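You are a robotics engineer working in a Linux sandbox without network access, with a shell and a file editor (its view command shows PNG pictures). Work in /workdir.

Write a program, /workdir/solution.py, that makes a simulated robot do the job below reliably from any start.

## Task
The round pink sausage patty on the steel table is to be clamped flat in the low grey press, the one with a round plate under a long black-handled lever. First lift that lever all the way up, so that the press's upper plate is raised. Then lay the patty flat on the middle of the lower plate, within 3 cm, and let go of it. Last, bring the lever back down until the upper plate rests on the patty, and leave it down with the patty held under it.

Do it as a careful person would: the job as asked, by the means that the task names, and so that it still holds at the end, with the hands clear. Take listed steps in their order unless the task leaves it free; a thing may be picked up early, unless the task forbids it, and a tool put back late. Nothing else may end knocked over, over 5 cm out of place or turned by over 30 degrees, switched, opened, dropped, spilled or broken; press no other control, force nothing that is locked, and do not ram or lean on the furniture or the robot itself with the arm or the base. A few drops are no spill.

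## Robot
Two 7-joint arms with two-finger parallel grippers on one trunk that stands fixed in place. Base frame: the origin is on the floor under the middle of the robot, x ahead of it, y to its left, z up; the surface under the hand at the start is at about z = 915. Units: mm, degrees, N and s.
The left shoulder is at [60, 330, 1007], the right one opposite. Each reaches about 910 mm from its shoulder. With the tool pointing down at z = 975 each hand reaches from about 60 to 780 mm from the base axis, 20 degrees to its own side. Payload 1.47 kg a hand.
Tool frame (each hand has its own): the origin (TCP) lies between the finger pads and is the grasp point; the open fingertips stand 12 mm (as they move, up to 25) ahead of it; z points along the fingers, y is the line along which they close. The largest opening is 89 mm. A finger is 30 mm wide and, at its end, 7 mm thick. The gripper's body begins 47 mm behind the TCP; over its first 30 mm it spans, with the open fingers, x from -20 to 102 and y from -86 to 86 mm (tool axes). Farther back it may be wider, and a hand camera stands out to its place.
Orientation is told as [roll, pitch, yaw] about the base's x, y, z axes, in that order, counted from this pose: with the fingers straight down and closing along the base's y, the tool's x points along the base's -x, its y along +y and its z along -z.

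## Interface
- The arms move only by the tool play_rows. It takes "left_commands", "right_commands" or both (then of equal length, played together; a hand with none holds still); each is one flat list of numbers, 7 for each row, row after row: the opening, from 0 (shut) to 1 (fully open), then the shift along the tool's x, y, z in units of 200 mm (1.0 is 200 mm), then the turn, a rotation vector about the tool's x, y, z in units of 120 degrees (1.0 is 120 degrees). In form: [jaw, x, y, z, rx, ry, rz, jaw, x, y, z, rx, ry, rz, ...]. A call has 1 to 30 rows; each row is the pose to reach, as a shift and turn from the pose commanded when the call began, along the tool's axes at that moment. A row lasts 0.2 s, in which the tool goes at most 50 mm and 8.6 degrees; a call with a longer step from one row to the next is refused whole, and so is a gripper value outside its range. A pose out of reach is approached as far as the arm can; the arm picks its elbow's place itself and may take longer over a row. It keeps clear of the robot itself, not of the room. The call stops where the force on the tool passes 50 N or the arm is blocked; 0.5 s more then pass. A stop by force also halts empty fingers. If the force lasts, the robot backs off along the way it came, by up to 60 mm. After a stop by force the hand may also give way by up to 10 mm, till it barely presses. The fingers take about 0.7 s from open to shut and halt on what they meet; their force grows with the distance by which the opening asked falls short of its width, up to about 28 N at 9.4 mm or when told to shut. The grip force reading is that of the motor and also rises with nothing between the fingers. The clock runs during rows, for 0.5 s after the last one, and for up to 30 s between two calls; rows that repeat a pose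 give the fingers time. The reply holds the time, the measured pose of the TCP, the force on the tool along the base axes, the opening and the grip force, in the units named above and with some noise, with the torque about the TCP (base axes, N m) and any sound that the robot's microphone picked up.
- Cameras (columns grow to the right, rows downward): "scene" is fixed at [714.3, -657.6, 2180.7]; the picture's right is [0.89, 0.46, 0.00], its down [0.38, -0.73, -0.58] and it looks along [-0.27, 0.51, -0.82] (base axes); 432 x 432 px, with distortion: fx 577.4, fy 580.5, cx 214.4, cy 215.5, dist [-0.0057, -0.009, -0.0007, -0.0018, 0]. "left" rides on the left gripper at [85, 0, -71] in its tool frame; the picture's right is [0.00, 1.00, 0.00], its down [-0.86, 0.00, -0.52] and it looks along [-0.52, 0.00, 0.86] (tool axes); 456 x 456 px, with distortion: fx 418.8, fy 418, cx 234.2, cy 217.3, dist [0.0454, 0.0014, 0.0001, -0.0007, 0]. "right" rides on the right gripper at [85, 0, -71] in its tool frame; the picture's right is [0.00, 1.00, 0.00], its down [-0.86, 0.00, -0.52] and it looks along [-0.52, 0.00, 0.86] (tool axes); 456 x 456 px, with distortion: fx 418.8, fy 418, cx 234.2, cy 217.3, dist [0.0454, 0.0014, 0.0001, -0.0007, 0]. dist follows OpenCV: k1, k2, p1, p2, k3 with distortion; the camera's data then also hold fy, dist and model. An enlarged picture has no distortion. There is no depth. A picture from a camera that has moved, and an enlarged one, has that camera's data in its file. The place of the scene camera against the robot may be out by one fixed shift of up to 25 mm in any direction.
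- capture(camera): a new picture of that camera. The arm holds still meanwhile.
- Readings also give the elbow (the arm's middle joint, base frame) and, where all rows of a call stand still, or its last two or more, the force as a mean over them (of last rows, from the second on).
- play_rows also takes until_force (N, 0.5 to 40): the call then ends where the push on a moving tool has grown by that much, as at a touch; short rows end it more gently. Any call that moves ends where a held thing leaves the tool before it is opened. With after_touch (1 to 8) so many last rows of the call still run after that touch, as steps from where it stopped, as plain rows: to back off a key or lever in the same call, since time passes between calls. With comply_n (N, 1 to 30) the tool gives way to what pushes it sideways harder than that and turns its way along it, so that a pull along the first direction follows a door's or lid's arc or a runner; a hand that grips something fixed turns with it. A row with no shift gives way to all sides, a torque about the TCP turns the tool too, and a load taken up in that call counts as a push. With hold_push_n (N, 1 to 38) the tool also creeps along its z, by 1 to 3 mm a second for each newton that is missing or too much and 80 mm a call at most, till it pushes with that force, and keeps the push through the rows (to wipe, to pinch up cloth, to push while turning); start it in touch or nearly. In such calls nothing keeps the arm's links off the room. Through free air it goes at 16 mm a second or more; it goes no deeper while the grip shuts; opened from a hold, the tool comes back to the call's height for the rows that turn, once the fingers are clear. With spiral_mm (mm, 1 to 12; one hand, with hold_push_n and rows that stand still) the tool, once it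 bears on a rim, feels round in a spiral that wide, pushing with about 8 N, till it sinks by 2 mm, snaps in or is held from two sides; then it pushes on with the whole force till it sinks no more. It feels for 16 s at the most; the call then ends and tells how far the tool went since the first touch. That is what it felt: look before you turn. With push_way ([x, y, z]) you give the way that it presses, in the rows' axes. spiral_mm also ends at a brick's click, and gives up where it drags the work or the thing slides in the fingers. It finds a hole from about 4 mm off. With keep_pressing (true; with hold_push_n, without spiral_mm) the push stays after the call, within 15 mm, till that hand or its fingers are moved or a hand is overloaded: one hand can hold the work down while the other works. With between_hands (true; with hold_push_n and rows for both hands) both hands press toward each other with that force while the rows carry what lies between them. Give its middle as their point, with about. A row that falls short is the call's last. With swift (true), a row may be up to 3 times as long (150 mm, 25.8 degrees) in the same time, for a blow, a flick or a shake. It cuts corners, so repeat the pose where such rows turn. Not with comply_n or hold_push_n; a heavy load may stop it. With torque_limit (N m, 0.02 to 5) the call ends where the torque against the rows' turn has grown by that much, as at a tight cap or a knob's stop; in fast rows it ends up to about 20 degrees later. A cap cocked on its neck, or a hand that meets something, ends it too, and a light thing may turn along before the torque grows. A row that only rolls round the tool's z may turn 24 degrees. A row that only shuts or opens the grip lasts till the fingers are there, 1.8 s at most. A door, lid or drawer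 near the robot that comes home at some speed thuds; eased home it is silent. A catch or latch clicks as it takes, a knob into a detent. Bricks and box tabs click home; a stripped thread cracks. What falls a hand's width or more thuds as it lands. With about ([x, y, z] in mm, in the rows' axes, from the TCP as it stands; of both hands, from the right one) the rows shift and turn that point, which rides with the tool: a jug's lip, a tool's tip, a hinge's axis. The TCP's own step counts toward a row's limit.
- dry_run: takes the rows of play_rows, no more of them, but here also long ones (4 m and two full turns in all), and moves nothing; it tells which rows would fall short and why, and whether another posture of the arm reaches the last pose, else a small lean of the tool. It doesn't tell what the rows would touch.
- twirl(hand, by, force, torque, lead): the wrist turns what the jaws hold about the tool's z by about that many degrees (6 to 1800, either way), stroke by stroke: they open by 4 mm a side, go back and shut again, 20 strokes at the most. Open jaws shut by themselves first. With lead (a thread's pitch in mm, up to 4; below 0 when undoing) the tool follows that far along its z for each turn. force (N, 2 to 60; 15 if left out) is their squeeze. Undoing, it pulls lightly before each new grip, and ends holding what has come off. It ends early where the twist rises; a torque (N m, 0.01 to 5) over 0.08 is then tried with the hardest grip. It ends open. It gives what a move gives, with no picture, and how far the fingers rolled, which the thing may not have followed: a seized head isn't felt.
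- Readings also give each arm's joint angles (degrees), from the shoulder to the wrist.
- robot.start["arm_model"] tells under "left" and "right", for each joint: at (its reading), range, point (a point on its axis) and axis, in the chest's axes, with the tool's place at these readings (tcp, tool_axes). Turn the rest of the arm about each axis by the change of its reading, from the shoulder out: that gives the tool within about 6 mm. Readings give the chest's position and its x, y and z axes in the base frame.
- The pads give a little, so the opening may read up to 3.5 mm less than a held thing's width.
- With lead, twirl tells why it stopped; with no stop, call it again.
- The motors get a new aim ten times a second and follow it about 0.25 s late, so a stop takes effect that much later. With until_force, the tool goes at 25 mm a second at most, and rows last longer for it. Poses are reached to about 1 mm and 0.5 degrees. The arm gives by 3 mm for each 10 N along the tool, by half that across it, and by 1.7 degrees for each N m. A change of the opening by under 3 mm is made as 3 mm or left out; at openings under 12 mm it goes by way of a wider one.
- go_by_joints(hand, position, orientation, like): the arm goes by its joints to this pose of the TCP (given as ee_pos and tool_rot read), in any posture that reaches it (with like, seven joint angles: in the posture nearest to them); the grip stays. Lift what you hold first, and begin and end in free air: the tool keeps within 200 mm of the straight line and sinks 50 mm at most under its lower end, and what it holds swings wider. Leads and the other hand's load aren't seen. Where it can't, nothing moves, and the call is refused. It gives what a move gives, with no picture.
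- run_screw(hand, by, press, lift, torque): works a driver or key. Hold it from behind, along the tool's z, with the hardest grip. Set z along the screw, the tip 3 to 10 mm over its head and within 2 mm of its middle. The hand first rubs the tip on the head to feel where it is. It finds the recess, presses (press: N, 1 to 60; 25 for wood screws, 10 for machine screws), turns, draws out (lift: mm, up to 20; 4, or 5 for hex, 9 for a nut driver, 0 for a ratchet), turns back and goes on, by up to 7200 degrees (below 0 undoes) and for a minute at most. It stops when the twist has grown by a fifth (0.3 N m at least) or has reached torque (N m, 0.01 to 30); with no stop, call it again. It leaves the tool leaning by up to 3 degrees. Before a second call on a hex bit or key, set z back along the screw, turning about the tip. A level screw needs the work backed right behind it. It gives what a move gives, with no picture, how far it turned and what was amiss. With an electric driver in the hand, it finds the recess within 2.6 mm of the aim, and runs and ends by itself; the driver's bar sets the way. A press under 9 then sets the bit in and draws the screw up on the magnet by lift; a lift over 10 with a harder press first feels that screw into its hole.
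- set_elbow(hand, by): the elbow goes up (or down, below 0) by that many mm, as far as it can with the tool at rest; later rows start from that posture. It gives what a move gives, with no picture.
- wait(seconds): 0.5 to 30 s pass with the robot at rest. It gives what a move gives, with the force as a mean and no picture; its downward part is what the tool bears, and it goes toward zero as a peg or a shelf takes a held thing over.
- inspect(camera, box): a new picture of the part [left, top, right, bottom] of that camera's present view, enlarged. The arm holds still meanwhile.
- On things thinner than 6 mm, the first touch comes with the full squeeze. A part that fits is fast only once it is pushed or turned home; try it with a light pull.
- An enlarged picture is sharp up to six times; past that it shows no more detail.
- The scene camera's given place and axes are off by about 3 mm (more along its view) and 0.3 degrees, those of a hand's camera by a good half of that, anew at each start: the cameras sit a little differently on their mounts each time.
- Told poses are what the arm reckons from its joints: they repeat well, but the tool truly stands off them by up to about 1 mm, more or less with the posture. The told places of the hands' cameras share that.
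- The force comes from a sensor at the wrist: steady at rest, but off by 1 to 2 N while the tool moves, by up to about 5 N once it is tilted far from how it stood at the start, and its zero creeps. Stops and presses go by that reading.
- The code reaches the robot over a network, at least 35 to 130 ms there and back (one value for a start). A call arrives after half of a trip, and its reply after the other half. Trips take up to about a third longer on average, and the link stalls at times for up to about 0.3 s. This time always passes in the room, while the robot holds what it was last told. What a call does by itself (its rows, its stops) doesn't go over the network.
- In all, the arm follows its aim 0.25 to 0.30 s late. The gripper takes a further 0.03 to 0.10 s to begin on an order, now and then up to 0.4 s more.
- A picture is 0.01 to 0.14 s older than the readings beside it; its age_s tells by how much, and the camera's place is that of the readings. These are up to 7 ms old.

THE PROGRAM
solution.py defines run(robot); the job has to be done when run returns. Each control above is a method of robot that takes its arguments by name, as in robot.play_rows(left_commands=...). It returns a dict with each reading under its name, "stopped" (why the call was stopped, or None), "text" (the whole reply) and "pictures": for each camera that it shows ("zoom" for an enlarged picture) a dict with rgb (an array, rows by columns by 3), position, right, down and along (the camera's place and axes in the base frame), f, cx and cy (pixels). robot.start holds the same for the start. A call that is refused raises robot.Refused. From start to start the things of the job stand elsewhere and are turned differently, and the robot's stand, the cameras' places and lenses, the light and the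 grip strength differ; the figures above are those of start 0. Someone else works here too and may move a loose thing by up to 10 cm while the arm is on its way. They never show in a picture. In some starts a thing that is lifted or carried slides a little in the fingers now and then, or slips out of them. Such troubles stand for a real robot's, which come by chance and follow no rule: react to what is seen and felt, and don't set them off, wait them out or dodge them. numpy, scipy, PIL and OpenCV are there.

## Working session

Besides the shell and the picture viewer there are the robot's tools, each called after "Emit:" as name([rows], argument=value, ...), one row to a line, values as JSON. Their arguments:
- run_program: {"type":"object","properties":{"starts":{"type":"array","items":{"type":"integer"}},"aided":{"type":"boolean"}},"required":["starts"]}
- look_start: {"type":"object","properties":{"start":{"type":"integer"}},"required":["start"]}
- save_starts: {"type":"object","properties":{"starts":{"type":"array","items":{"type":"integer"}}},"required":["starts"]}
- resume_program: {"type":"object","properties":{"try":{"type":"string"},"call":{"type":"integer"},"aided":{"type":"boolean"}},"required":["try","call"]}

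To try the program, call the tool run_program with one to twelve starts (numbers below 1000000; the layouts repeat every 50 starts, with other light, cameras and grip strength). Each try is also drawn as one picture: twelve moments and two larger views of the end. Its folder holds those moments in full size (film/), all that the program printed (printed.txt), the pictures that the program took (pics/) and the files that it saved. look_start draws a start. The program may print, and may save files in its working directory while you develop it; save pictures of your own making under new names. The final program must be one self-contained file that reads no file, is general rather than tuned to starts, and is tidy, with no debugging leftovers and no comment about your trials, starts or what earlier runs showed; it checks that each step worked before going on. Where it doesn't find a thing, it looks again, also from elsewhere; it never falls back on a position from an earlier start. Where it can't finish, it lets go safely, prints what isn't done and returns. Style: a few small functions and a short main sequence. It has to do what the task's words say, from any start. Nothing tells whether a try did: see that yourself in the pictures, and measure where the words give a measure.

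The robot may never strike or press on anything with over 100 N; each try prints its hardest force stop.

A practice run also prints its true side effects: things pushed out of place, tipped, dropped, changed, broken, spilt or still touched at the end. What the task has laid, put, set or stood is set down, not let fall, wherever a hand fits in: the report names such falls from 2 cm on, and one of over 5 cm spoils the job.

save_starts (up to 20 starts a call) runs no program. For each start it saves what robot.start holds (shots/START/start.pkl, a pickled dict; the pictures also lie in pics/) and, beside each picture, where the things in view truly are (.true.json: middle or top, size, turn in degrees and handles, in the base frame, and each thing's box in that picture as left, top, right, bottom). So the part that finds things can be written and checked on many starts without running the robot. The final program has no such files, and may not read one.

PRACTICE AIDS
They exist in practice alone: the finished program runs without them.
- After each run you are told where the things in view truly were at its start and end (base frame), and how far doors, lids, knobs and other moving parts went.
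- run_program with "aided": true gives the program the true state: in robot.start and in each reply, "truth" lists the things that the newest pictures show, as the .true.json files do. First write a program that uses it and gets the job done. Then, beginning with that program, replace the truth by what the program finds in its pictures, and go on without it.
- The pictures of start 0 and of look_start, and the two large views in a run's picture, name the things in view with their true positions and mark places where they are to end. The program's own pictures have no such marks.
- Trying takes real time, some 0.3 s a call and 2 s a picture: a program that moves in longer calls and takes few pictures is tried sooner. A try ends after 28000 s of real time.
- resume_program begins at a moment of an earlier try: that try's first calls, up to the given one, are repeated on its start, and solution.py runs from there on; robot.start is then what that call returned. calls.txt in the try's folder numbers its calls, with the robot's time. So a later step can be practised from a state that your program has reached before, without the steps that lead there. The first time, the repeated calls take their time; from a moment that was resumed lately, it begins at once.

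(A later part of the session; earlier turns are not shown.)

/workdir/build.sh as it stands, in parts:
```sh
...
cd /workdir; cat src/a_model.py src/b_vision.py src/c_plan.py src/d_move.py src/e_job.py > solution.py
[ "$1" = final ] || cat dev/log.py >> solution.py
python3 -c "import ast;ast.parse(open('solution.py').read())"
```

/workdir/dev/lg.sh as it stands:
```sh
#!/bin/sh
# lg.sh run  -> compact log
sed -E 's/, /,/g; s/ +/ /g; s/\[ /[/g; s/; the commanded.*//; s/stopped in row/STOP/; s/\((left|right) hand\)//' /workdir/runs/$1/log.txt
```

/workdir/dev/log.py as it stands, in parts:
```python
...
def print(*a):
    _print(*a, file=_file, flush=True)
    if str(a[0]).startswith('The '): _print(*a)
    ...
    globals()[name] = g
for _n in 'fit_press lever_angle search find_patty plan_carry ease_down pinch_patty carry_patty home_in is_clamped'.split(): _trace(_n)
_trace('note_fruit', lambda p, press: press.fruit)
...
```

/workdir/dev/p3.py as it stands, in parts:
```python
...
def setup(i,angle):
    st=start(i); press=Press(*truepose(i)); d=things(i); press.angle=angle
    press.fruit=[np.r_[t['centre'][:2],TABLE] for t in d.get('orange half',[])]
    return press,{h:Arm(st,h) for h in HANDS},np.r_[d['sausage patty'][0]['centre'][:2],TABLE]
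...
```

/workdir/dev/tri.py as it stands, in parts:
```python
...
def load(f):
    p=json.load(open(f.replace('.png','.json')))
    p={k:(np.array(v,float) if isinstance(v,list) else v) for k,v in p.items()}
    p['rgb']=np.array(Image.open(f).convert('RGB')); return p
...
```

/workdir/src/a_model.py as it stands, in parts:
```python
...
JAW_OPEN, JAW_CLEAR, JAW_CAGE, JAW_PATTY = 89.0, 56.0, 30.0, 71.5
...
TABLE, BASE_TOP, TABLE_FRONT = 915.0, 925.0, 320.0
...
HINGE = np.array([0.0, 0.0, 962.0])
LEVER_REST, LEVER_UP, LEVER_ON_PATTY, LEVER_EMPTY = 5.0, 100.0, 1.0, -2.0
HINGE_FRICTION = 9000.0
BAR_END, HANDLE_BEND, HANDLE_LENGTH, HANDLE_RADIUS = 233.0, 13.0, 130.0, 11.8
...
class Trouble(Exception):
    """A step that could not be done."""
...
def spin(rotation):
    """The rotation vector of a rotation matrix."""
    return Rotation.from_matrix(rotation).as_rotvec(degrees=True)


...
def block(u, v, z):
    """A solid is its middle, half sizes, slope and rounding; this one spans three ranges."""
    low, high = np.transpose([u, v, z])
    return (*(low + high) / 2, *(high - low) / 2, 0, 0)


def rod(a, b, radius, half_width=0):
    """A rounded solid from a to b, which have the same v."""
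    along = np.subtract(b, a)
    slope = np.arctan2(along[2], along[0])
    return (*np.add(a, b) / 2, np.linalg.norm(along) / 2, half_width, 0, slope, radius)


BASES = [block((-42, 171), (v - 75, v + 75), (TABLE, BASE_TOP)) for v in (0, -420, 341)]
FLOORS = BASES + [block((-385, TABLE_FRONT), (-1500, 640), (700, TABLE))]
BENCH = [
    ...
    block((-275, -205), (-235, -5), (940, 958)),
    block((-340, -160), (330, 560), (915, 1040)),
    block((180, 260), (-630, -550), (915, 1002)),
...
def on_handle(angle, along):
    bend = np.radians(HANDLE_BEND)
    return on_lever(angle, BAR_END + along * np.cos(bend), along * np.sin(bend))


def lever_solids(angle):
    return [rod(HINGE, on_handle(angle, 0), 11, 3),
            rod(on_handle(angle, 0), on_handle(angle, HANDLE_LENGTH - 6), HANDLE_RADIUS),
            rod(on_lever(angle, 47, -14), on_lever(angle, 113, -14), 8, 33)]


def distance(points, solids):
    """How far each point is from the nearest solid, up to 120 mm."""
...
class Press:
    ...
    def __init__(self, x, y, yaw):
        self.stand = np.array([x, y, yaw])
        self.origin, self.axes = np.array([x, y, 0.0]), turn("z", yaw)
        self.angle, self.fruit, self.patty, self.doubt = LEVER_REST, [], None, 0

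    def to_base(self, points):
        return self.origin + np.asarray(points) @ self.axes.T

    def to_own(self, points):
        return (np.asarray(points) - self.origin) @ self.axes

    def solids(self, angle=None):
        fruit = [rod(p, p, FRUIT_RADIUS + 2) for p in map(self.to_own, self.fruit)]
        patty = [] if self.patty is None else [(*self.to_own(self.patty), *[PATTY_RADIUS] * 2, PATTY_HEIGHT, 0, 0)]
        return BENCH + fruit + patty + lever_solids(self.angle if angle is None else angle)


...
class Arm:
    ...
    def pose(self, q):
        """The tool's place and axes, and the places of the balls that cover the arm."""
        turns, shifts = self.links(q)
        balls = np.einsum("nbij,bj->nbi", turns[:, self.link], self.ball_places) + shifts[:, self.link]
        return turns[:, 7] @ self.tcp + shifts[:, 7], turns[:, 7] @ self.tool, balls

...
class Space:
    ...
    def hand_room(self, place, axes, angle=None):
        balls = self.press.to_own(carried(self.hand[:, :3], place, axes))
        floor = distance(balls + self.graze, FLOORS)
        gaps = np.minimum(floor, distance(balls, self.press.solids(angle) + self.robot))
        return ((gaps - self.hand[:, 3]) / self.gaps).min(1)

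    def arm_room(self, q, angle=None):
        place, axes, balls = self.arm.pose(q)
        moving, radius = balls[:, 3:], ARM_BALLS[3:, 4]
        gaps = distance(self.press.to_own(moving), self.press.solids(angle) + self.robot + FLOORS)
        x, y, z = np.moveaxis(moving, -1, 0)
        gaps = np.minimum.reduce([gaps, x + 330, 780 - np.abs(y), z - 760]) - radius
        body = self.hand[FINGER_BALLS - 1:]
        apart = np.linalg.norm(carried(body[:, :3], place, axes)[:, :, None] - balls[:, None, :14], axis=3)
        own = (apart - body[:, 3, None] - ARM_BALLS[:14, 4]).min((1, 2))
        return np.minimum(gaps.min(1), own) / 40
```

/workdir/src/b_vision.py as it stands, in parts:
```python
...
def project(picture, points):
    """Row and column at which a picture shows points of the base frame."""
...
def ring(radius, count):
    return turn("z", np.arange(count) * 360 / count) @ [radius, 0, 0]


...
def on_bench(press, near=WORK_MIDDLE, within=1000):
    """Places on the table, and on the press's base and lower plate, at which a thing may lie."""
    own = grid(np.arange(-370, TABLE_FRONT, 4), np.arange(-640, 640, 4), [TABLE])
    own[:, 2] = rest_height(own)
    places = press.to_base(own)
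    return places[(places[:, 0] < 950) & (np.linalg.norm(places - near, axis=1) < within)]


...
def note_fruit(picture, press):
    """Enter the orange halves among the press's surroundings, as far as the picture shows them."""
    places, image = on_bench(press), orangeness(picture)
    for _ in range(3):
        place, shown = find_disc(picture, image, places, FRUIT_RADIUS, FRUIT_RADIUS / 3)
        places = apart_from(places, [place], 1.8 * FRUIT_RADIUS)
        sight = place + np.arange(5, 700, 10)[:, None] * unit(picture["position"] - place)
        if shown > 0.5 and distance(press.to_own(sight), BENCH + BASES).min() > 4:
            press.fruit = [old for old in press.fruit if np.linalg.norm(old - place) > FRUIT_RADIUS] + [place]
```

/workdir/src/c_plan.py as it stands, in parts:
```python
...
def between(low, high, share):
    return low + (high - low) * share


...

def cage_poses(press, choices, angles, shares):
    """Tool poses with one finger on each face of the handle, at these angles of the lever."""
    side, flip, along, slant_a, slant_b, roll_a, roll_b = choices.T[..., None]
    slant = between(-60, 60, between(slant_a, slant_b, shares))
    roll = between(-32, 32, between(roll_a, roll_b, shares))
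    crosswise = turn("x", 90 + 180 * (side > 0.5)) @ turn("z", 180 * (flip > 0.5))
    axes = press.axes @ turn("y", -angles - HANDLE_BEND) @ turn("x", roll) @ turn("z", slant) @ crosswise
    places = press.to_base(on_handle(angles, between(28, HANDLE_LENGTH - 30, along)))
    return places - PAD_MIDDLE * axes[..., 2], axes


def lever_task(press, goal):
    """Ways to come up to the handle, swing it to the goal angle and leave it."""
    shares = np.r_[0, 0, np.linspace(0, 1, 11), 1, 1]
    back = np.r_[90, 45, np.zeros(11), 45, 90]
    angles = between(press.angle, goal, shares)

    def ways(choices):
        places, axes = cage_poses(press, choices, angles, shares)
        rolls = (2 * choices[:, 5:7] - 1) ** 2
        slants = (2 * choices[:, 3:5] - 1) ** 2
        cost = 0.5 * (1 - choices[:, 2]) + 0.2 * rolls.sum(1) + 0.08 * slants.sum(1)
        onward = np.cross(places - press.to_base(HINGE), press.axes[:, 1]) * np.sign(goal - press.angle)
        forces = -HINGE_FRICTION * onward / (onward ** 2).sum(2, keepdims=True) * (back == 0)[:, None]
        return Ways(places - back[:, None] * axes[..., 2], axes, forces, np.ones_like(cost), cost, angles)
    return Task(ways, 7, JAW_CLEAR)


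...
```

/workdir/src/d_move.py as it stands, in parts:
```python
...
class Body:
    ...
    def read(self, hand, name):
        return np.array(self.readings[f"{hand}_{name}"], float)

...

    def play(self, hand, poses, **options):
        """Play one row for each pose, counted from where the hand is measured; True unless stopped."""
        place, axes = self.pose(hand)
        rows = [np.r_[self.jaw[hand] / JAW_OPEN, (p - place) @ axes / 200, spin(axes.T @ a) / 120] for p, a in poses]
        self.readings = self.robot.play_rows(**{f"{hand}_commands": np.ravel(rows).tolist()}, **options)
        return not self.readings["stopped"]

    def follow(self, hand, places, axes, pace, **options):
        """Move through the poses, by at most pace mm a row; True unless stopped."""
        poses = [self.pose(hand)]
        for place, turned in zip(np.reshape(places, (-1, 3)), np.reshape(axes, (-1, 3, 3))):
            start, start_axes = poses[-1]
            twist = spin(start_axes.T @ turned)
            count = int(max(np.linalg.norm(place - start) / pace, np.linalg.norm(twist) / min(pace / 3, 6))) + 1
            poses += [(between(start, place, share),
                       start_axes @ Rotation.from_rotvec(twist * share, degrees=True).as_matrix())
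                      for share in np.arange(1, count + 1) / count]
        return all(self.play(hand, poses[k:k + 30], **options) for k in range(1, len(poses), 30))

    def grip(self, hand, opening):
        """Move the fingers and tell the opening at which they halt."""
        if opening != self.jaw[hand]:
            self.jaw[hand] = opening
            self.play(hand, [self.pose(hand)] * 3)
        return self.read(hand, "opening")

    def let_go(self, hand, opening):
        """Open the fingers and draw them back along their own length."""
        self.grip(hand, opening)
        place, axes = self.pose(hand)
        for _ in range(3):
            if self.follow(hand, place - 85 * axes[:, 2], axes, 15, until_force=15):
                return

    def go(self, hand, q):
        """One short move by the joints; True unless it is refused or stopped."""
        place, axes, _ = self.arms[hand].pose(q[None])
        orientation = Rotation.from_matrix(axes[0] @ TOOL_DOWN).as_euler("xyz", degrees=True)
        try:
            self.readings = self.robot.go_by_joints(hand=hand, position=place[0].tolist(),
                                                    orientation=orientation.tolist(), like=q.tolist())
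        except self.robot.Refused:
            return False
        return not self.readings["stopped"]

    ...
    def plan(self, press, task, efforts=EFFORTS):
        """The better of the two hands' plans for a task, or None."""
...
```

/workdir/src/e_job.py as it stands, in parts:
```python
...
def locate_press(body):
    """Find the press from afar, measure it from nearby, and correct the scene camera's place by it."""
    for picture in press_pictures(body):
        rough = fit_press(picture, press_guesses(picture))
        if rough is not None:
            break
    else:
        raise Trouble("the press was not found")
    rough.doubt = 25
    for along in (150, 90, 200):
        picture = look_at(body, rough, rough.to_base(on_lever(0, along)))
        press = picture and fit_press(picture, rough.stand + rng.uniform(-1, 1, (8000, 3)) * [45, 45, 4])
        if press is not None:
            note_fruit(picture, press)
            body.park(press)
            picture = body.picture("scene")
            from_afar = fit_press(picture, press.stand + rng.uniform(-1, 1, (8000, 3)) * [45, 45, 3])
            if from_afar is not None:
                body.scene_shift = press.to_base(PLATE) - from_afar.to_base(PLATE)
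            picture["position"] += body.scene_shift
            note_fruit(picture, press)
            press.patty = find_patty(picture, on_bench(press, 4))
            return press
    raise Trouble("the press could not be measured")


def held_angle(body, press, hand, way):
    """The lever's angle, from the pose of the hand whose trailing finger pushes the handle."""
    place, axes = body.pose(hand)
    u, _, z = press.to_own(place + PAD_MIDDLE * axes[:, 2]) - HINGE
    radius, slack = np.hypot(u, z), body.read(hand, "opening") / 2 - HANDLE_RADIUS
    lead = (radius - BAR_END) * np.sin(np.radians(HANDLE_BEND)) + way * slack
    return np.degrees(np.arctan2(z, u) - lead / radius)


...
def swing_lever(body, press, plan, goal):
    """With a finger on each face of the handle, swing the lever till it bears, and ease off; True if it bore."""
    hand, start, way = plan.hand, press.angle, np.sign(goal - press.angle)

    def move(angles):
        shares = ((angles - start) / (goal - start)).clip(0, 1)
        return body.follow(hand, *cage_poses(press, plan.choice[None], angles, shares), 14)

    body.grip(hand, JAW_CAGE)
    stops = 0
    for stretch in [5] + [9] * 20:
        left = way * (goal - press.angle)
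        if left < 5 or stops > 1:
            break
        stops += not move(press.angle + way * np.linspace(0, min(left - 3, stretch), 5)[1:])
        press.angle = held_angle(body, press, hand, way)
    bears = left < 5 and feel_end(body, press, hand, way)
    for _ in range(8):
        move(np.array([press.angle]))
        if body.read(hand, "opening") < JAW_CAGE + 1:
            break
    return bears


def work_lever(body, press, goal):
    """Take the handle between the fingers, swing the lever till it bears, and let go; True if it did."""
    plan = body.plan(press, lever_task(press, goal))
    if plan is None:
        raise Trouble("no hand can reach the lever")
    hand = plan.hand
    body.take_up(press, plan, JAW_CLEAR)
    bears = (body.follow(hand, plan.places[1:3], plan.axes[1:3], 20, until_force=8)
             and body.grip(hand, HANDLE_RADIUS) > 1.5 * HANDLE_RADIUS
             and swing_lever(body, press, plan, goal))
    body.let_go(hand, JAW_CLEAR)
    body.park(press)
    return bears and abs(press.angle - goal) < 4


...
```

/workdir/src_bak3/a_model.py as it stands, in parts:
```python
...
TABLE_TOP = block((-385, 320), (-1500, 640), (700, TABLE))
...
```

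```bash
cd /workdir && rm -rf src_bak4 && cp -r src src_bak4 && python3 - <<'E'
import re
def sub(f, a, b):
    s=open(f).read(); assert s.count(a)==1, (f,a,s.count(a)); open(f,'w').write(s.replace(a,b))
A,B,C,D,E=['src/'+n for n in 'a_model.py b_vision.py c_plan.py d_move.py e_job.py'.split()]
sub(A,'block((-340, -160), (330, 560), (915, 1040))','block((-308, -228), (265, 441), (915, 1030))')
sub(A,'rod(HINGE, on_handle(angle, 0), 11, 3)','rod(HINGE, on_handle(angle, 0), 13, 3)')
sub(A,'''self.angle, self.fruit, self.patty, self.doubt = LEVER_REST, [], None, 0''','''self.angle, self.friction = LEVER_REST, HINGE_FRICTION
        self.fruit, self.patty, self.doubt = [], None, 0''')
sub(C,'''def cage_poses(press, choices, angles, shares):
    """Tool poses with one finger on each face of the handle, at these angles of the lever."""
    side, flip, along, slant_a, slant_b, roll_a, roll_b = choices.T[..., None]
''','''def cage_poses(press, choices, angles):
    """Tool poses with one finger on each face of the handle, at these angles of the lever."""
    side, flip, along, slant_a, slant_b, roll_a, roll_b = choices.T[..., None]
    shares = angles / LEVER_UP
''')
sub(C,'''    shares = np.r_[0, 0, np.linspace(0, 1, 11), 1, 1]
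    back = np.r_[90, 45, np.zeros(11), 45, 90]
    angles = between(press.angle, goal, shares)
''','''    angles = between(press.angle, goal, np.r_[0, 0, np.linspace(0, 1, 11), 1, 1])
    back = np.r_[90, 45, np.zeros(11), 45, 90]
''')
sub(C,'cage_poses(press, choices, angles, shares)\n        rolls','cage_poses(press, choices, angles)\n        rolls')
s=open(D).read()
i,j=s.index('    def play(self'),s.index('    def go(self')
s=s[:i]+'''    def play(self, hand, poses, **options):
        """Play one row for each pose after the first, at which the hand is taken to be; True unless stopped."""
        place, axes = poses[0]
        rows = [np.r_[self.jaw[hand] / JAW_OPEN, (p - place) @ axes / 200, spin(axes.T @ a) / 120] for p, a in poses]
        self.readings = self.robot.play_rows(**{f"{hand}_commands": np.ravel(rows[1:]).tolist()}, **options)
        return not self.readings["stopped"]

    def follow(self, hand, places, axes, pace, told=None, **options):
        """Move through the poses, by at most pace mm a row; True unless stopped.

        An arm under load gives way, so its rows have to count from the pose that it was last told."""
        poses = [told or self.pose(hand)]
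        for place, turned in zip(np.reshape(places, (-1, 3)), np.reshape(axes, (-1, 3, 3))):
            start, start_axes = poses[-1]
            twist = spin(start_axes.T @ turned)
            count = int(max(np.linalg.norm(place - start) / pace, np.linalg.norm(twist) / min(pace / 3, 6))) + 1
            poses += [(between(start, place, share),
                       start_axes @ Rotation.from_rotvec(twist * share, degrees=True).as_matrix())
                      for share in np.arange(1, count + 1) / count]
        return all(self.play(hand, poses[k:k + 31], **options) for k in range(0, len(poses) - 1, 30))

    def grip(self, hand, opening):
        """Move the fingers and tell the opening at which they halt."""
        if opening != self.jaw[hand]:
            self.jaw[hand] = opening
            self.play(hand, [self.pose(hand)] * 4)
        return self.read(hand, "opening")

    def let_go(self, hand, opening):
        """Open the fingers and draw them back along their own length, dodging what they catch on."""
        self.grip(hand, opening)
        place, axes = self.pose(hand)
        end = place - 85 * axes[:, 2]
        for _ in range(6):
            if self.follow(hand, end, axes, 15, until_force=10):
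                return
            aside = 5 * axes[:, 1] * np.sign(self.read(hand, "force") @ axes[:, 1])
            self.follow(hand, self.pose(hand)[0] + aside, axes, 5, until_force=10)
            end += aside
        raise Trouble(f"the {hand} hand could not be drawn back")

'''+s[j:]
open(D,'w').write(s)
sub(E,'on_bench(press, 4)','on_bench(press)')
s=open(E).read()
i,j=s.index('def held_angle'),s.index('def work_lever')
s=s[:i]+'''def feel_lever(body, press, hand, way, idle_force):
    """The lever's angle and the torque with which it resists the finger that pushes its handle."""
    place, axes = body.pose(hand)
    place, ahead = press.to_own(place) - HINGE, axes[:, 2] @ press.axes
    pad = place - ahead * place[1] / ahead[1]
    radius, slack = np.linalg.norm(pad), body.read(hand, "opening") / 2 - HANDLE_RADIUS
    lead = (radius - BAR_END) * np.sin(np.radians(HANDLE_BEND)) + way * slack
    force = (body.read(hand, "force") - idle_force) @ press.axes
    return np.degrees(np.arctan2(pad[2], pad[0]) - lead / radius), way * np.cross(pad, force)[1]


def swing_lever(body, press, plan, goal):
    """With a finger on each face of the handle, swing the lever and ease off; True if it bore at the goal."""
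    def move(told, start, end):
        places, axes = cage_poses(press, plan.choice[None], np.linspace(start, end, 4)[1:])
        if body.follow(plan.hand, places, axes, 14, told, until_force=40):
            return places[0, -1], axes[0, -1]

    body.grip(plan.hand, JAW_CAGE)
    way, idle_force = 1 if goal == LEVER_UP else -1, body.read(plan.hand, "force")
    aim, told, stops = press.angle, None, 0
    for _ in range(60):
        step = np.clip(way * (goal - press.angle) - 3, 0.6, 9)
        told = move(told, aim, aim + way * step)
        press.angle, torque = feel_lever(body, press, plan.hand, way, idle_force)
        aim, stops = (aim + way * step, stops) if told else (press.angle, stops + 1)
        if told and step > 5:
            press.friction = torque
        bears = torque > press.friction + BEARING_TORQUE and way * (goal - press.angle) < 1.5
        if bears or stops > 3 or torque > press.friction + 3 * BEARING_TORQUE:
            break
    move(told, aim, press.angle)
    return bears


'''+s[j:]
s=s.replace('    return bears and abs(press.angle - goal) < 4\n','    return bears\n')
open(E,'w').write(s)
sub(A,'HINGE_FRICTION = 9000.0','HINGE_FRICTION, BEARING_TORQUE = 9000.0, 2200.0')
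s=open('dev/log.py').read()
s=s.replace("for _n in 'fit_press","for _n in 'feel_lever fit_press")
open('dev/log.py','w').write(s)
E
./build.sh; dev/lg.sh 013_start41 | grep -v "^>> search" | grep -E "play|>>" | cut -c1-190 | sed -n 40,90p; ls runs/013_start41/pics | head -50
```

```text
>> work_lever True angle 100.3 [1.6s]
>> lever_angle 101.0 [0.0s]
>> note_fruit None [array([518.8, 61.3,915. ]),array([496.7,148.7,915. ])] [0.2s]
>> find_patty [688.2 224.3 915. ] [0.3s]
>> plan_carry (Plan left score 0.21 room 0.67 choice [78. 22. 0. 1. 47. 50. 43. 74.] q [54. 40. -49. 71. 0. 76. 83.],[516.4 -128.2 930. ]) [19.6s]
#63 play n3 107.2 l [79.7,330.2,1354.9] [-0.1,20.1,179.9] F [0.6,-0.2,0.0] op 88.7 0.1 q [0 -55 0 80 0 135 0] 
>> note_fruit None [array([518.8, 61.3,915. ]),array([496.7,148.7,915. ])] [0.1s]
>> find_patty [685.1 220.9 915. ] [0.0s]
#71 play n5 121.0 l [678.7,204.0,970.2] [0.3,29.0,-110.9] F [0.5,0.1,0.3] op 88.7 0.1 q [53 39 -47 79 -1 68 84] 
>> find_patty [685.7 220.9 915. ] [0.0s]
>> home_in Plan left score 0.21 room 0.67 choice [78. 22. 0. 1. 47. 50. 43. 74.] q [54. 40. -49. 71. 0. 76. 83.] [0.3s]
#73 play n4 122.6 l [681.5,212.1,955.8] [-0.2,28.7,-111.1] F [0.9,0.1,0.1] op 88.7 0.1 q [52 40 -46 80 -1 67 84] 
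#74 play n9 125.1 l [684.1,217.7,944.8] [-0.2,29.0,-111.1] F [0.3,-0.1,0.3] op 88.7 0.4 q [52 41 -46 81 -1 65 84] STOP 9 : the force on the tool changed by as much as was asked
#75 play n3 126.3 l [683.9,217.8,944.7] [-0.2,29.0,-111.1] F [-0.1,0.1,0.6] op 88.7 0.0 q [52 41 -46 81 -1 65 84] STOP 3 : the force on the tool changed by as much as was asked
>> ease_down False [0.0s]
>> pinch_patty False [0.0s]
#76 play n6 130.3 l [668.7,178.5,1018.5] [0.0,29.0,-111.0] F [0.7,0.1,-0.1] op 88.7 0.0 q [54 38 -46 71 -2 77 84] 
>> find_patty [686. 220.8 915. ] [0.0s]
>> plan_carry (Plan left score 0.21 room 0.68 choice [30. 67. 19. 2. 54. 61. 9. 72.] q [57. 46. -63. 68. 20. 81. -108.],[516.4 -128.2 930. ]) [19.7s]
>> note_fruit None [array([518.8, 61.3,915. ]),array([496.7,148.7,915. ])] [0.1s]
>> find_patty [685.5 216.8 915. ] [0.1s]
#86 play n5 164.6 l [680.2,203.7,972.5] [0.1,-21.0,69.2] F [0.3,-0.2,0.5] op 88.7 0.0 q [55 44 -57 75 16 73 -106] 
>> find_patty [684.1 213.4 916.1] [0.1s]
>> home_in Plan left score 0.21 room 0.68 choice [30. 67. 19. 2. 54. 61. 9. 72.] q [57. 46. -63. 68. 20. 81. -108.] [0.3s]
#88 play n4 166.1 l [682.5,208.6,955.2] [0.0,-21.0,69.3] F [0.9,-0.2,0.4] op 88.7 0.0 q [56 46 -58 77 18 70 -108] 
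#89 play n9 168.6 l [684.3,212.9,943.7] [0.1,-21.0,69.2] F [0.2,-0.2,1.2] op 88.7 0.1 q [55 46 -58 78 18 69 -108] STOP 9 : the force on the tool changed by as much as was asked
>> ease_down True [0.0s]
#90 play n3 170.0 l [684.0,212.3,948.7] [0.5,-20.9,69.1] F [-2.7,-0.5,8.0] op 72.5 4.0 q [55 46 -58 77 18 70 -108] 
#91 play n3 171.4 l [683.7,212.4,949.1] [0.7,-21.0,69.1] F [-4.4,0.0,9.1] op 70.5 4.6 q [55 46 -58 77 18 70 -108] 
>> pinch_patty True [0.0s]
#92 play n3 172.6 l [685.2,214.7,960.8] [-0.6,-21.0,69.0] F [0.3,-0.2,0.1] op 68.4 0.1 q [55 45 -58 77 18 70 -108] 
#93 play n24 178.0 l [514.4,-128.4,966.4] [-0.2,-21.4,-12.0] F [0.5,0.2,0.0] op 68.4 0.0 q [83 28 -42 95 8 46 -149] 
>> carry_patty None [0.0s]
#94 play n3 179.4 l [514.6,-128.3,966.6] [-0.2,-21.5,-12.0] F [0.3,0.0,0.3] op 88.4 0.1 q [83 28 -42 95 8 46 -149] 
#95 play n6 183.4 l [484.9,-121.4,1046.7] [-0.2,-21.5,-12.0] F [0.7,0.0,0.2] op 88.4 0.1 q [87 19 -43 92 1 56 -145] 
>> find_patty None [0.0s]
>> note_fruit None [array([518.8, 61.3,915. ]),array([496.7,148.7,915. ])] [0.2s]
>> find_patty [687.9 223.9 915. ] [0.4s]
>> plan_carry (Plan left score 0.22 room 0.68 choice [27. 67. 16. 16. 53. 58. 10. 85.] q [-126. -42. 127. 69. 9. 78. -102.],[516.4 -128.2 930. ]) [19.1s]
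>> note_fruit None [array([518.8, 61.3,915. ]),array([496.7,148.7,915. ])] [0.1s]
>> find_patty [685.5 216.4 915. ] [0.0s]
#111 play n5 226.6 l [680.2,201.6,971.3] [0.3,-24.0,69.6] F [0.2,0.2,0.3] op 88.4 0.0 q [-124 -45 124 75 13 72 -104] 
>> find_patty [684.4 213.4 916.1] [0.1s]
>> home_in Plan left score 0.22 room 0.68 choice [27. 67. 16. 16. 53. 58. 10. 85.] q [-126. -42. 127. 69. 9. 78. -102.] [0.3s]
#113 play n4 228.2 l [682.6,208.3,955.9] [-0.5,-23.8,69.9] F [0.5,-0.2,0.7] op 88.4 0.1 q [-124 -45 124 78 13 69 -104] 
#114 play n9 230.6 l [684.1,213.1,944.1] [0.1,-23.6,69.2] F [0.5,-0.5,0.7] op 88.7 0.3 q [-125 -45 124 79 14 68 -105] STOP 9 : the force on the tool changed by as much as was asked
>> ease_down True [0.0s]
#115 play n3 232.0 l [683.5,212.4,949.0] [0.5,-23.5,69.1] F [-2.4,-0.6,7.4] op 73.1 3.0 q [-125 -45 124 78 14 69 -105] 
>> pinch_patty True [0.0s]
#116 play n3 234.0 l [685.0,215.3,963.6] [-0.1,-23.9,69.4] F [0.6,0.0,0.1] op 71.6 0.0 q [-125 -45 123 77 14 70 -105] 
#117 play n22 239.0 l [515.4,-127.1,968.3] [0.4,-24.1,-18.0] F [0.7,0.2,0.1] op 71.6 0.0 q [-98 -24 141 99 4 41 -153] 
000_left.json
000_left.png
000_right.json
000_right.png
000_scene.json
000_scene.png
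001_scene.json
001_scene.png
015_right.json
015_right.png
023_scene.json
023_scene.png
076_scene.json
076_scene.png
077_scene.json
077_scene.png
087_left.json
087_left.png
090_left.json
090_left.png
096_left.json
096_left.png
106_left.json
106_left.png
108_left.json
108_left.png
119_left.json
119_left.png
127_scene.json
127_scene.png
135_left.json
135_left.png
137_left.json
137_left.png
147_left.json
147_left.png
155_scene.json
155_scene.png
162_left.json
162_left.png
164_left.json
164_left.png
174_left.json
174_left.png
180_scene.json
180_scene.png
190_left.json
190_left.png
192_left.json
192_left.png
```

```bash
cd /workdir/dev && cat p3.py | head -40; cat v1.py | head -30; grep -m3 "fit_press" ../runs/013_start41/log.txt; cat > ov41.py <<'E'
from p8 import *
import json
press,arms,patty=setup(41,100); print(press.stand, patty, press.to_own(patty))
ims=[]
for n in ('087','090','108'):
    pic=load(f'/workdir/runs/013_start41/pics/{n}_left.png')
    im=cv2.resize(pic['rgb'],None,fx=2,fy=2,interpolation=cv2.INTER_CUBIC).copy()
    def poly(P,c):
        px=project(pic,P); pts=((px[::-1].T+0.5)*2-0.5).round().astype(np.int32); cv2.polylines(im,[pts],True,c,1)
    poly(press.to_base([[-42,-345,925],[60,-345,925],[171,-345,925],[171,-495,925],[60,-495,925],[-42,-495,925],[-42,-420,925]]),(0,255,0))
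    poly(patty+ring(38.5,36),(0,0,255)); 
    ims.append(im[100:912,100:812])
cv2.imwrite('/workdir/pics/x.png',np.hstack(ims)[:,:,::-1])
E
python3 ov41.py
```

```text
exec(open('/workdir/dev/v1.py').read())
import sys
def setup(i,angle):
    st=start(i); press=Press(*truepose(i)); d=things(i); press.angle=angle
    press.fruit=[np.r_[t['centre'][:2],TABLE] for t in d.get('orange half',[])]
    return press,{h:Arm(st,h) for h in HANDS},np.r_[d['sausage patty'][0]['centre'][:2],TABLE]
def best(press,arms,task,effort=1,hands=HANDS):
    return [search(h,Space(press,arms[h],arms[OTHER[h]],PARKED,task.opening,task.least_gap),task,PARKED,effort) for h in hands]
from tr import *
import time
for f in 'a_model b_vision c_plan'.split(): exec(open(f'/workdir/src/{f}.py').read())
np.set_printoptions(suppress=True,precision=1,linewidth=170)
def truepose(i):
    o,A=tframe(i); return np.array([o[0],o[1],np.degrees(np.arctan2(A[1,0],A[0,0]))])
>> fit_press Press [ 569.3 -127.5  177.8] fruit []  [0.7s]
>> fit_press Press [ 596.4 -130.3  178.5] fruit []  [0.3s]
>> fit_press Press [ 569.6 -127.9  177.7] fruit []  [0.2s]
[ 596.  -130.   178.7] [685. 220. 915.] [ -81.  -351.9  915. ]
```

View /workdir/pics/x.png

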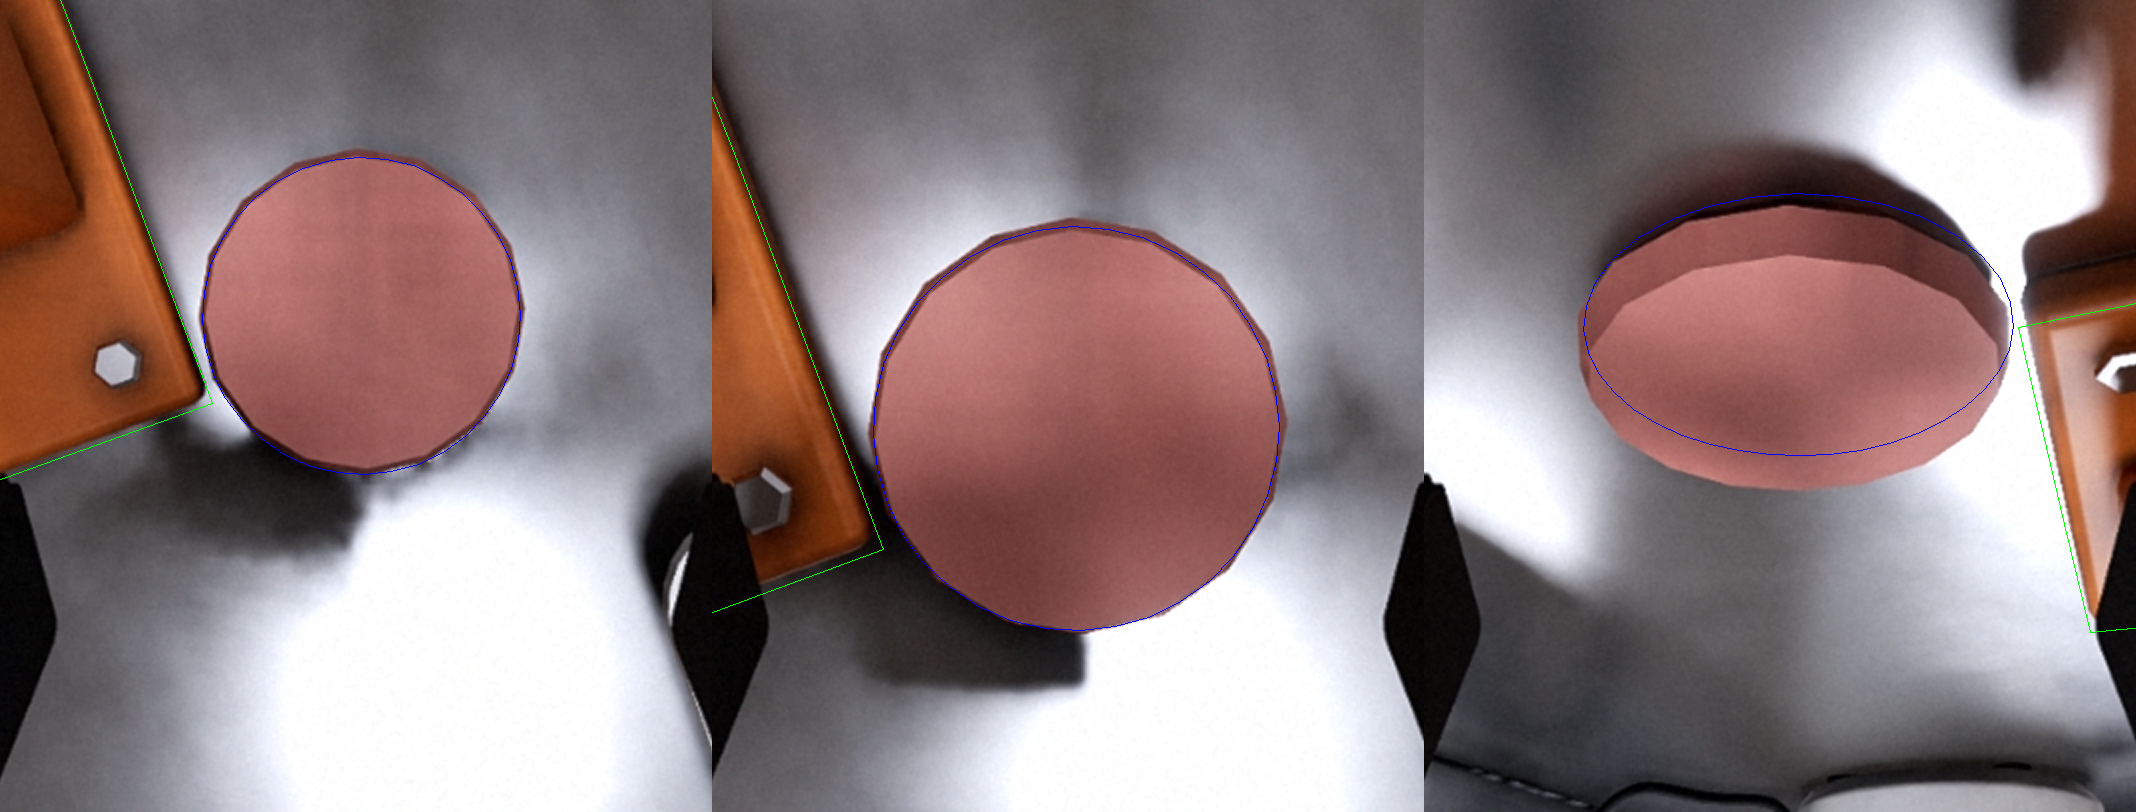

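```bash
cd /workdir && cat > dev/sub.py <<'E'
def sub(f, a, b):
    s=open(f).read(); assert s.count(a)==1, (f,a,s.count(a)); open(f,'w').write(s.replace(a,b))
def span(f, a, b, new):
    s=open(f).read(); i=s.index(a); j=s.index(b,i) if b else len(s); open(f,'w').write(s[:i]+new+s[j:])
A,B,C,D,E=['/workdir/src/'+n for n in 'a_model.py b_vision.py c_plan.py d_move.py e_job.py'.split()]
E
cd dev; python3 - <<'E'
from sub import *
sub(A,'FLOORS = BASES + [block((-385, TABLE_FRONT), (-1500, 640), (700, TABLE))]','TABLE_TOP = [block((-385, TABLE_FRONT), (-1500, 640), (700, TABLE))]')
sub(A,'''        floor = distance(balls + self.graze, FLOORS)
        gaps = np.minimum(floor, distance(balls, self.press.solids(angle) + self.robot))
''','''        above = balls[..., 2:] - self.hand[:, 3:4] > BASE_TOP + 1
        gaps = np.minimum.reduce([distance(balls + self.graze, TABLE_TOP), distance(balls + self.graze * above, BASES),
                                  distance(balls, self.press.solids(angle) + self.robot)])
''')
sub(A,'self.robot + FLOORS)','self.robot + BASES + TABLE_TOP)')
E
cat ev.py; (python3 p8.py 41 41 7 > /tmp/a.txt &  python3 ev.py $(cd ../runs; ls -d 013*) | tail -150 | cut -c1-150; wait; cat /tmp/a.txt)
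```

```text
from sheet import *
runs=sys.argv[1:] or [r.split('/')[-1] for r in sorted(glob.glob('/workdir/runs/012_*'))]
for run in runs:
    i=int(run.split('start')[1]); d=things(i%50); t=np.r_[d['sausage patty'][0]['centre'][:2],TABLE]
    print(run,t,d['sausage patty'][0]['size'])
    for f,p,s in sightings(run):
        if 'scene' in f: continue
        pic=load(f); v=pic['position']-p; el=np.degrees(np.arcsin(v[2]/np.linalg.norm(v)))
        if s<0.4: continue
        q,s2=find_disc(pic,pinkness(pic),p+grid(np.arange(-30,31,4),np.arange(-30,31,4),[0]),PATTY_RADIUS,PATTY_HEIGHT)
        w=unit(v*[1,1,0])
        print('  ',f[-13:],'el %2.0f d %3.0f'%(el,np.linalg.norm(v)),p,s,'new',q,round(s2,2),*(['err old %.1f new %.1f %.1f'%((p-t)@w,(q-t)@w,np.cross(UP,w)@(q-t))] if np.linalg.norm(p-t)<15 else []))
013_start22 [347. -83. 915.] [78.0, 78.0, 13.0]
   082_right.png el 57 d 200 [349.1 -81.1 915. ] 1.0 new [349.1 -81.1 915. ] 1.0 err old 1.1 new 1.1 -2.6
   085_right.png el 50 d 154 [348.6 -80.6 915. ] 1.0 new [348.6 -80.8 915. ] 1.0 err old 1.9 new 1.7 -2.2
   096_right.png el 57 d 201 [ 548.1 -105.3  930. ] 1.0 new [ 547.9 -105.1  930. ] 1.0
013_start23 [ 507. -190.  915.] [78.0, 78.0, 13.0]
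   /095_left.png el 47 d 196 [ 507.6 -189.5  915. ] 0.69 new [ 507.3 -189.3  915. ] 0.69 err old -0.6 new -0.3 -0.7
   /097_left.png el 38 d 153 [ 508.7 -188.7  915. ] 0.67 new [ 508.7 -188.9  915. ] 0.67 err old -1.8 new -1.7 -1.1
   /110_left.png el 47 d 195 [503.8 377.  915. ] 1.0 new [504. 377. 915.] 1.0
   /119_left.png el 58 d 196 [507.6 378.8 915. ] 1.0 new [507.6 378.6 915. ] 1.0
   /121_left.png el 50 d 150 [510.4 379.2 915. ] 0.75 new [510.4 379.4 915. ] 0.72
   /132_left.png el 56 d 196 [667.6 219.4 930. ] 1.0 new [667.8 219.2 930. ] 1.0
013_start30 [ 436. -147.  915.] [78.0, 78.0, 13.0]
   /089_left.png el 89 d 202 [ 435.5 -149.7  915. ] 1.0 new [ 435.7 -149.2  915. ] 1.0 err old 2.7 new 2.2 0.5
   /091_left.png el 72 d 168 [ 494.7 -177.7  915. ] 1.0 new [ 494.4 -177.9  915. ] 1.0
   /093_left.png el 71 d 214 [ 494.5 -177.9  915. ] 1.0 new [ 494.5 -177.7  915. ] 0.97
   /100_left.png el 39 d 192 [ 492.8 -174.6  915. ] 0.61 new [ 492.6 -174.6  915. ] 0.61
   /102_left.png el 32 d 146 [ 489.5 -173.4  915. ] 0.58 new [ 489.3 -173.2  915. ] 0.58
   /114_left.png el 39 d 194 [484.7 367.1 915. ] 0.72 new [484.5 367.3 915. ] 0.72
   /122_left.png el 56 d 193 [492.  368.2 915. ] 0.56 new [491.7 368.2 915. ] 0.56
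   /123_left.png el 56 d 193 [491.6 368.2 915. ] 0.56 new [491.6 368.  915. ] 0.56
   /134_left.png el 51 d 194 [486.3 371.1 915. ] 0.78 new [486.5 371.1 915. ] 0.78
   /137_left.png el 42 d 151 [483.5 372.2 915. ] 0.64 new [483.5 372.  915. ] 0.67
   /146_left.png el 62 d 200 [543.6 361.7 915. ] 0.86 new [543.4 361.7 915. ] 0.81
   /154_left.png el 56 d 195 [545.3 357.5 915. ] 0.56 new [545.3 357.5 915. ] 0.56
   /155_left.png el 56 d 196 [545.6 357.9 915. ] 0.56 new [545.6 357.9 915. ] 0.56
   /163_left.png el 55 d 197 [544.6 359.2 915. ] 0.56 new [544.4 359.2 915. ] 0.58
   /166_left.png el 47 d 151 [546.6 357.8 915. ] 0.47 new [546.8 357.8 915. ] 0.47
   /168_left.png el 55 d 198 [544.  359.4 915. ] 0.56 new [544.  359.6 915. ] 0.56
   /176_left.png el 81 d 200 [544.8 359.2 915. ] 1.0 new [545.  359.4 915. ] 1.0
   /179_left.png el 72 d 158 [542.6 358.5 915. ] 0.58 new [542.4 358.3 915. ] 0.56
   /189_left.png el 80 d 201 [653.4 217.4 930. ] 0.97 new [653.7 217.4 930. ] 0.97
013_start36 [478.  41. 915.] [78.0, 78.0, 13.0]
   079_right.png el 59 d 199 [476.8  41.  915. ] 1.0 new [476.8  41.2 915. ] 1.0 err old 0.9 new 1.0 0.7
   081_right.png el 52 d 155 [477.9  40.6 915. ] 0.86 new [477.9  40.8 915. ] 0.86 err old -0.2 new -0.1 0.2
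   093_right.png el 60 d 200 [ 514.6 -117.4  930. ] 1.0 new [ 514.6 -117.4  930. ] 1.0
013_start37 [358. 114. 915.] [78.0, 78.0, 13.0]
   /089_left.png el 54 d 200 [355.1 113.4 915. ] 0.64 new [355.1 113.4 915. ] 0.61 err old 2.5 new 2.5 -1.6
   /092_left.png el 44 d 161 [363.4 121.  915. ] 0.61 new [363.4 121.  915. ] 0.61 err old -8.8 new -8.8 -1.2
   /094_left.png el 55 d 198 [356.1 112.8 915. ] 0.69 new [356.3 113.1 915. ] 0.67 err old 2.2 new 1.8 -0.6
   /099_left.png el 51 d 195 [355.9 109.5 915. ] 0.69 new [355.7 109.5 915. ] 0.69 err old 4.6 new 4.6 -2.1
   /101_left.png el 43 d 152 [355.3 107.4 915. ] 0.72 new [355.5 107.2 915. ] 0.78 err old 6.7 new 6.9 -2.2
   /111_left.png el 52 d 210 [451.1 -88.2 930. ] 0.69 new [451.1 -88.5 930. ] 0.69
   /116_left.png el 55 d 197 [451.1 -87.4 930. ] 0.75 new [450.9 -87.4 930. ] 0.75
   /117_left.png el 55 d 197 [451.4 -87.7 930. ] 0.78 new [451.2 -87.7 930. ] 0.78
   /122_left.png el 48 d 197 [451.  -87.9 930. ] 0.67 new [451.  -87.9 930. ] 0.67
   /124_left.png el 41 d 152 [449.4 -89.5 930. ] 0.53 new [449.4 -89.7 930. ] 0.53
   /135_left.png el 48 d 199 [490.  -48.4 930. ] 0.67 new [490.  -48.4 930. ] 0.67
013_start41 [685. 220. 915.] [78.0, 78.0, 13.0]
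   /087_left.png el 89 d 203 [685.1 220.9 915. ] 1.0 new [685.8 220.7 915. ] 1.0 err old 0.6 new 1.0 0.2
   /090_left.png el 82 d 160 [685.7 220.9 915. ] 1.0 new [685.5 220.7 915. ] 1.0 err old 1.1 new 0.9 -0.2
   /096_left.png el 89 d 207 [686.  220.8 915. ] 1.0 new [685.8 221.  915. ] 1.0 err old -1.1 new -1.2 0.3
   /106_left.png el 46 d 193 [685.5 216.8 915. ] 0.86 new [685.8 216.8 915. ] 0.86 err old 2.8 new 2.7 1.9
   /108_left.png el 38 d 148 [684.1 213.4 916.1] 0.94 new [683.9 213.2 916.1] 0.92 err old 6.5 new 6.7 1.4
   /135_left.png el 44 d 191 [685.5 216.4 915. ] 0.86 new [685.5 216.4 915. ] 0.86 err old 3.2 new 3.2 1.8
   /137_left.png el 35 d 147 [684.4 213.4 916.1] 0.97 new [684.2 213.4 916.1] 0.94 err old 6.4 new 6.5 1.6
   /162_left.png el 88 d 202 [685.1 220.9 915. ] 1.0 new [685.6 220.6 915. ] 1.0 err old 0.8 new 0.8 -0.2
   /164_left.png el 80 d 161 [685.5 220.7 916.1] 1.0 new [685.5 220.7 916.1] 1.0 err old 0.8 new 0.8 -0.2
   /190_left.png el 44 d 189 [685.5 216.8 915. ] 0.86 new [685.8 216.5 915. ] 0.86 err old 2.8 new 3.0 2.1
   /192_left.png el 35 d 147 [684.1 213.4 916.1] 0.86 new [683.9 213.2 916.1] 0.89 err old 6.5 new 6.7 1.4
   /219_left.png el 87 d 203 [685.6 220.8 915. ] 1.0 new [685.9 220.6 915. ] 1.0 err old 1.0 new 1.0 -0.5
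   /221_left.png el 80 d 159 [685.6 221.5 916.1] 1.0 new [685.8 221.5 916.1] 1.0 err old 1.6 new 1.7 -0.1
   /243_left.png el 47 d 190 [686.  217.6 915. ] 0.89 new [685.8 217.9 915. ] 0.86 err old 1.9 new 1.7 1.5
   /245_left.png el 37 d 149 [684.7 215.2 916.1] 0.97 new [684.5 215.4 916.1] 0.97 err old 4.7 new 4.5 1.0
   /267_left.png el 88 d 203 [685.6 221.8 915. ] 1.0 new [685.8 221.8 915. ] 1.0 err old 1.9 new 2.0 0.1
   /270_left.png el 81 d 161 [685.4 222.3 915. ] 1.0 new [685.4 222.  915. ] 1.0 err old 2.3 new 2.0 0.3
   /275_left.png el 90 d 207 [685.9 222.1 915. ] 1.0 new [685.9 222.1 915. ] 1.0 err old -1.9 new -1.9 1.3
   /284_left.png el 46 d 192 [685.6 217.4 915. ] 0.86 new [685.6 217.4 915. ] 0.86 err old 2.4 new 2.4 1.2
   /286_left.png el 38 d 149 [685.2 214.7 916.1] 1.0 new [685.  214.9 916.1] 1.0 err old 5.1 new 5.0 1.2
   /310_left.png el 47 d 191 [685.5 217.9 915. ] 0.89 new [685.7 217.9 915. ] 0.89 err old 1.8 new 1.8 1.3
   /312_left.png el 38 d 152 [685.4 216.9 915. ] 0.94 new [685.6 216.7 915. ] 0.94 err old 2.8 new 2.9 1.6
013_start57 [ 507. -333.  915.] [78.0, 78.0, 13.0]
   095_right.png el 76 d 205 [ 507.8 -332.5  915. ] 1.0 new [ 507.5 -332.8  915. ] 1.0 err old -0.9 new -0.5 -0.0
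   100_right.png el 70 d 212 [ 430.1 -268.1  915. ] 0.58 new [ 430.3 -268.1  915. ] 0.58
   106_right.png el 57 d 198 [ 431.9 -268.1  915. ] 1.0 new [ 431.9 -268.3  915. ] 1.0
   108_right.png el 50 d 155 [ 432.4 -268.1  915. ] 1.0 new [ 432.4 -268.3  915. ] 1.0
   119_right.png el 57 d 198 [661.  -78.5 915. ] 0.92 new [660.8 -78.3 915. ] 0.92
   129_right.png el 69 d 203 [659.8 -77.3 915. ] 1.0 new [660.1 -77.1 915. ] 1.0
   132_right.png el 78 d 163 [659.8 -77.3 915. ] 1.0 new [659.6 -77.5 915. ] 1.0
   142_right.png el 69 d 206 [698.7  62.5 930. ] 1.0 new [698.7  62.5 930. ] 1.0
013_start7 [ 507. -333.  915.] [78.0, 78.0, 13.0]
013_start73 [ 507. -190.  915.] [78.0, 78.0, 13.0]
   122_right.png el 69 d 205 [ 507.3 -192.7  915. ] 0.81 new [ 507.3 -192.9  915. ] 0.81 err old -1.9 new -2.0 2.1
   124_right.png el 79 d 162 [ 506.5 -192.2  915. ] 0.86 new [ 506.5 -192.2  915. ] 0.86 err old -1.0 new -1.0 2.0
   134_right.png el 69 d 238 [523.8 -75.  915. ] 0.89 new [523.6 -75.3 915. ] 0.89
   /147_left.png el 46 d 194 [519.7 -75.  915. ] 0.86 new [519.9 -75.2 915. ] 0.86
   /149_left.png el 38 d 151 [518.7 -75.1 915. ] 0.58 new [514.2 -75.8 915. ] 0.53
   /159_left.png el 45 d 197 [504.7 380.2 915. ] 1.0 new [504.5 380.2 915. ] 1.0
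   /167_left.png el 58 d 196 [505.1 382.9 915. ] 1.0 new [505.1 383.1 915. ] 1.0
   /169_left.png el 49 d 152 [505.  382.7 915. ] 0.78 new [504.8 382.9 915. ] 0.83
   /178_left.png el 60 d 229 [572.2 360.4 915. ] 1.0 new [572.4 360.4 915. ] 1.0
   /184_left.png el 57 d 195 [574.2 359.5 915. ] 0.81 new [574.2 359.5 915. ] 0.81
   /186_left.png el 49 d 154 [574.5 360.5 915. ] 0.61 new [574.8 360.5 915. ] 0.61
   /196_left.png el 56 d 196 [667.4 216.9 930. ] 1.0 new [667.4 216.7 930. ] 1.0
013_start8 [575. 173. 915.] [78.0, 78.0, 13.0]
   /082_left.png el 59 d 194 [571.7 173.7 915. ] 1.0 new [572.  173.4 915. ] 1.0 err old 2.5 new 2.4 -1.8
   /084_left.png el 51 d 149 [578.1 103.1 915. ] 0.56 new [577.9 103.1 915. ] 0.56
   /086_left.png el 59 d 193 [578.1 104.9 915. ] 0.83 new [578.1 105.1 915. ] 0.83
   /091_left.png el 60 d 195 [578.5 101.6 915. ] 1.0 new [578.5 101.8 915. ] 1.0
   /093_left.png el 51 d 153 [577.9 102.4 915. ] 0.92 new [577.9 102.4 915. ] 0.92
   /105_left.png el 59 d 198 [569.2 -69.9 930. ] 1.0 new [569.4 -69.9 930. ] 1.0
013_start80 [ 436. -147.  915.] [78.0, 78.0, 13.0]
   /090_left.png el 85 d 203 [ 435.  -151.1  915. ] 1.0 new [ 435.  -151.1  915. ] 1.0 err old -2.0 new -2.0 3.7
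   /093_left.png el 64 d 180 [ 515.7 -183.   915. ] 0.69 new [ 514.2 -182.3  915. ] 0.67
   /095_left.png el 65 d 223 [ 514.8 -181.8  915. ] 0.83 new [ 514.8 -181.6  915. ] 0.83
   /103_left.png el 47 d 199 [ 517.2 -178.7  915. ] 0.5 new [ 517.4 -178.7  915. ] 0.5
   /106_left.png el 41 d 147 [ 510.1 -178.9  915. ] 0.61 new [ 509.9 -179.2  915. ] 0.64
   /118_left.png el 48 d 197 [482.  366.7 915. ] 1.0 new [482.  366.7 915. ] 1.0
   /125_left.png el 54 d 196 [483.9 365.  915. ] 0.75 new [483.9 365.2 915. ] 0.75
   /128_left.png el 46 d 151 [487.6 364.1 915. ] 0.64 new [487.6 364.3 915. ] 0.64
   /138_left.png el 53 d 197 [650.4 213.8 930. ] 0.83 new [650.2 213.6 930. ] 0.83
013_start9 [644.  94. 915.] [78.0, 78.0, 13.0]
   079_right.png el 86 d 204 [643.3  96.4 915. ] 1.0 new [643.3  96.1 915. ] 1.0 err old 0.9 new 0.7 2.1
   082_right.png el 76 d 160 [644.1  94.9 915. ] 0.86 new [644.1  94.7 915. ] 0.86 err old 0.6 new 0.5 0.5
   094_right.png el 85 d 205 [ 558.3 -151.2  930. ] 1.0 new [ 558.3 -151.2  930. ] 1.0
41 2 up l 1.00 [ 73  98 100  41  53  44  80] | patty l 0.52 [37 73 19 79 55 72  4 52] [80.  0.] | down l 1.00 [ 88  89 100  46  44  27  83] 29s
41 2 up l 1.00 [ 56  95 100  42  51  36  81] | patty l 0.51 [36 73 14 29 62 73  3 94] [80.  0.] | down l 1.00 [ 92  53 100  46  57  31  84] 29s
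7 2 up l 0.39 [  7  13   0  86  25 100  77] | patty r 0.62 [ 90   5  88  60  33  40 100  81] [80. -0.] | down l 0.69 [23 32 50 83 40 94 92] 63s
```

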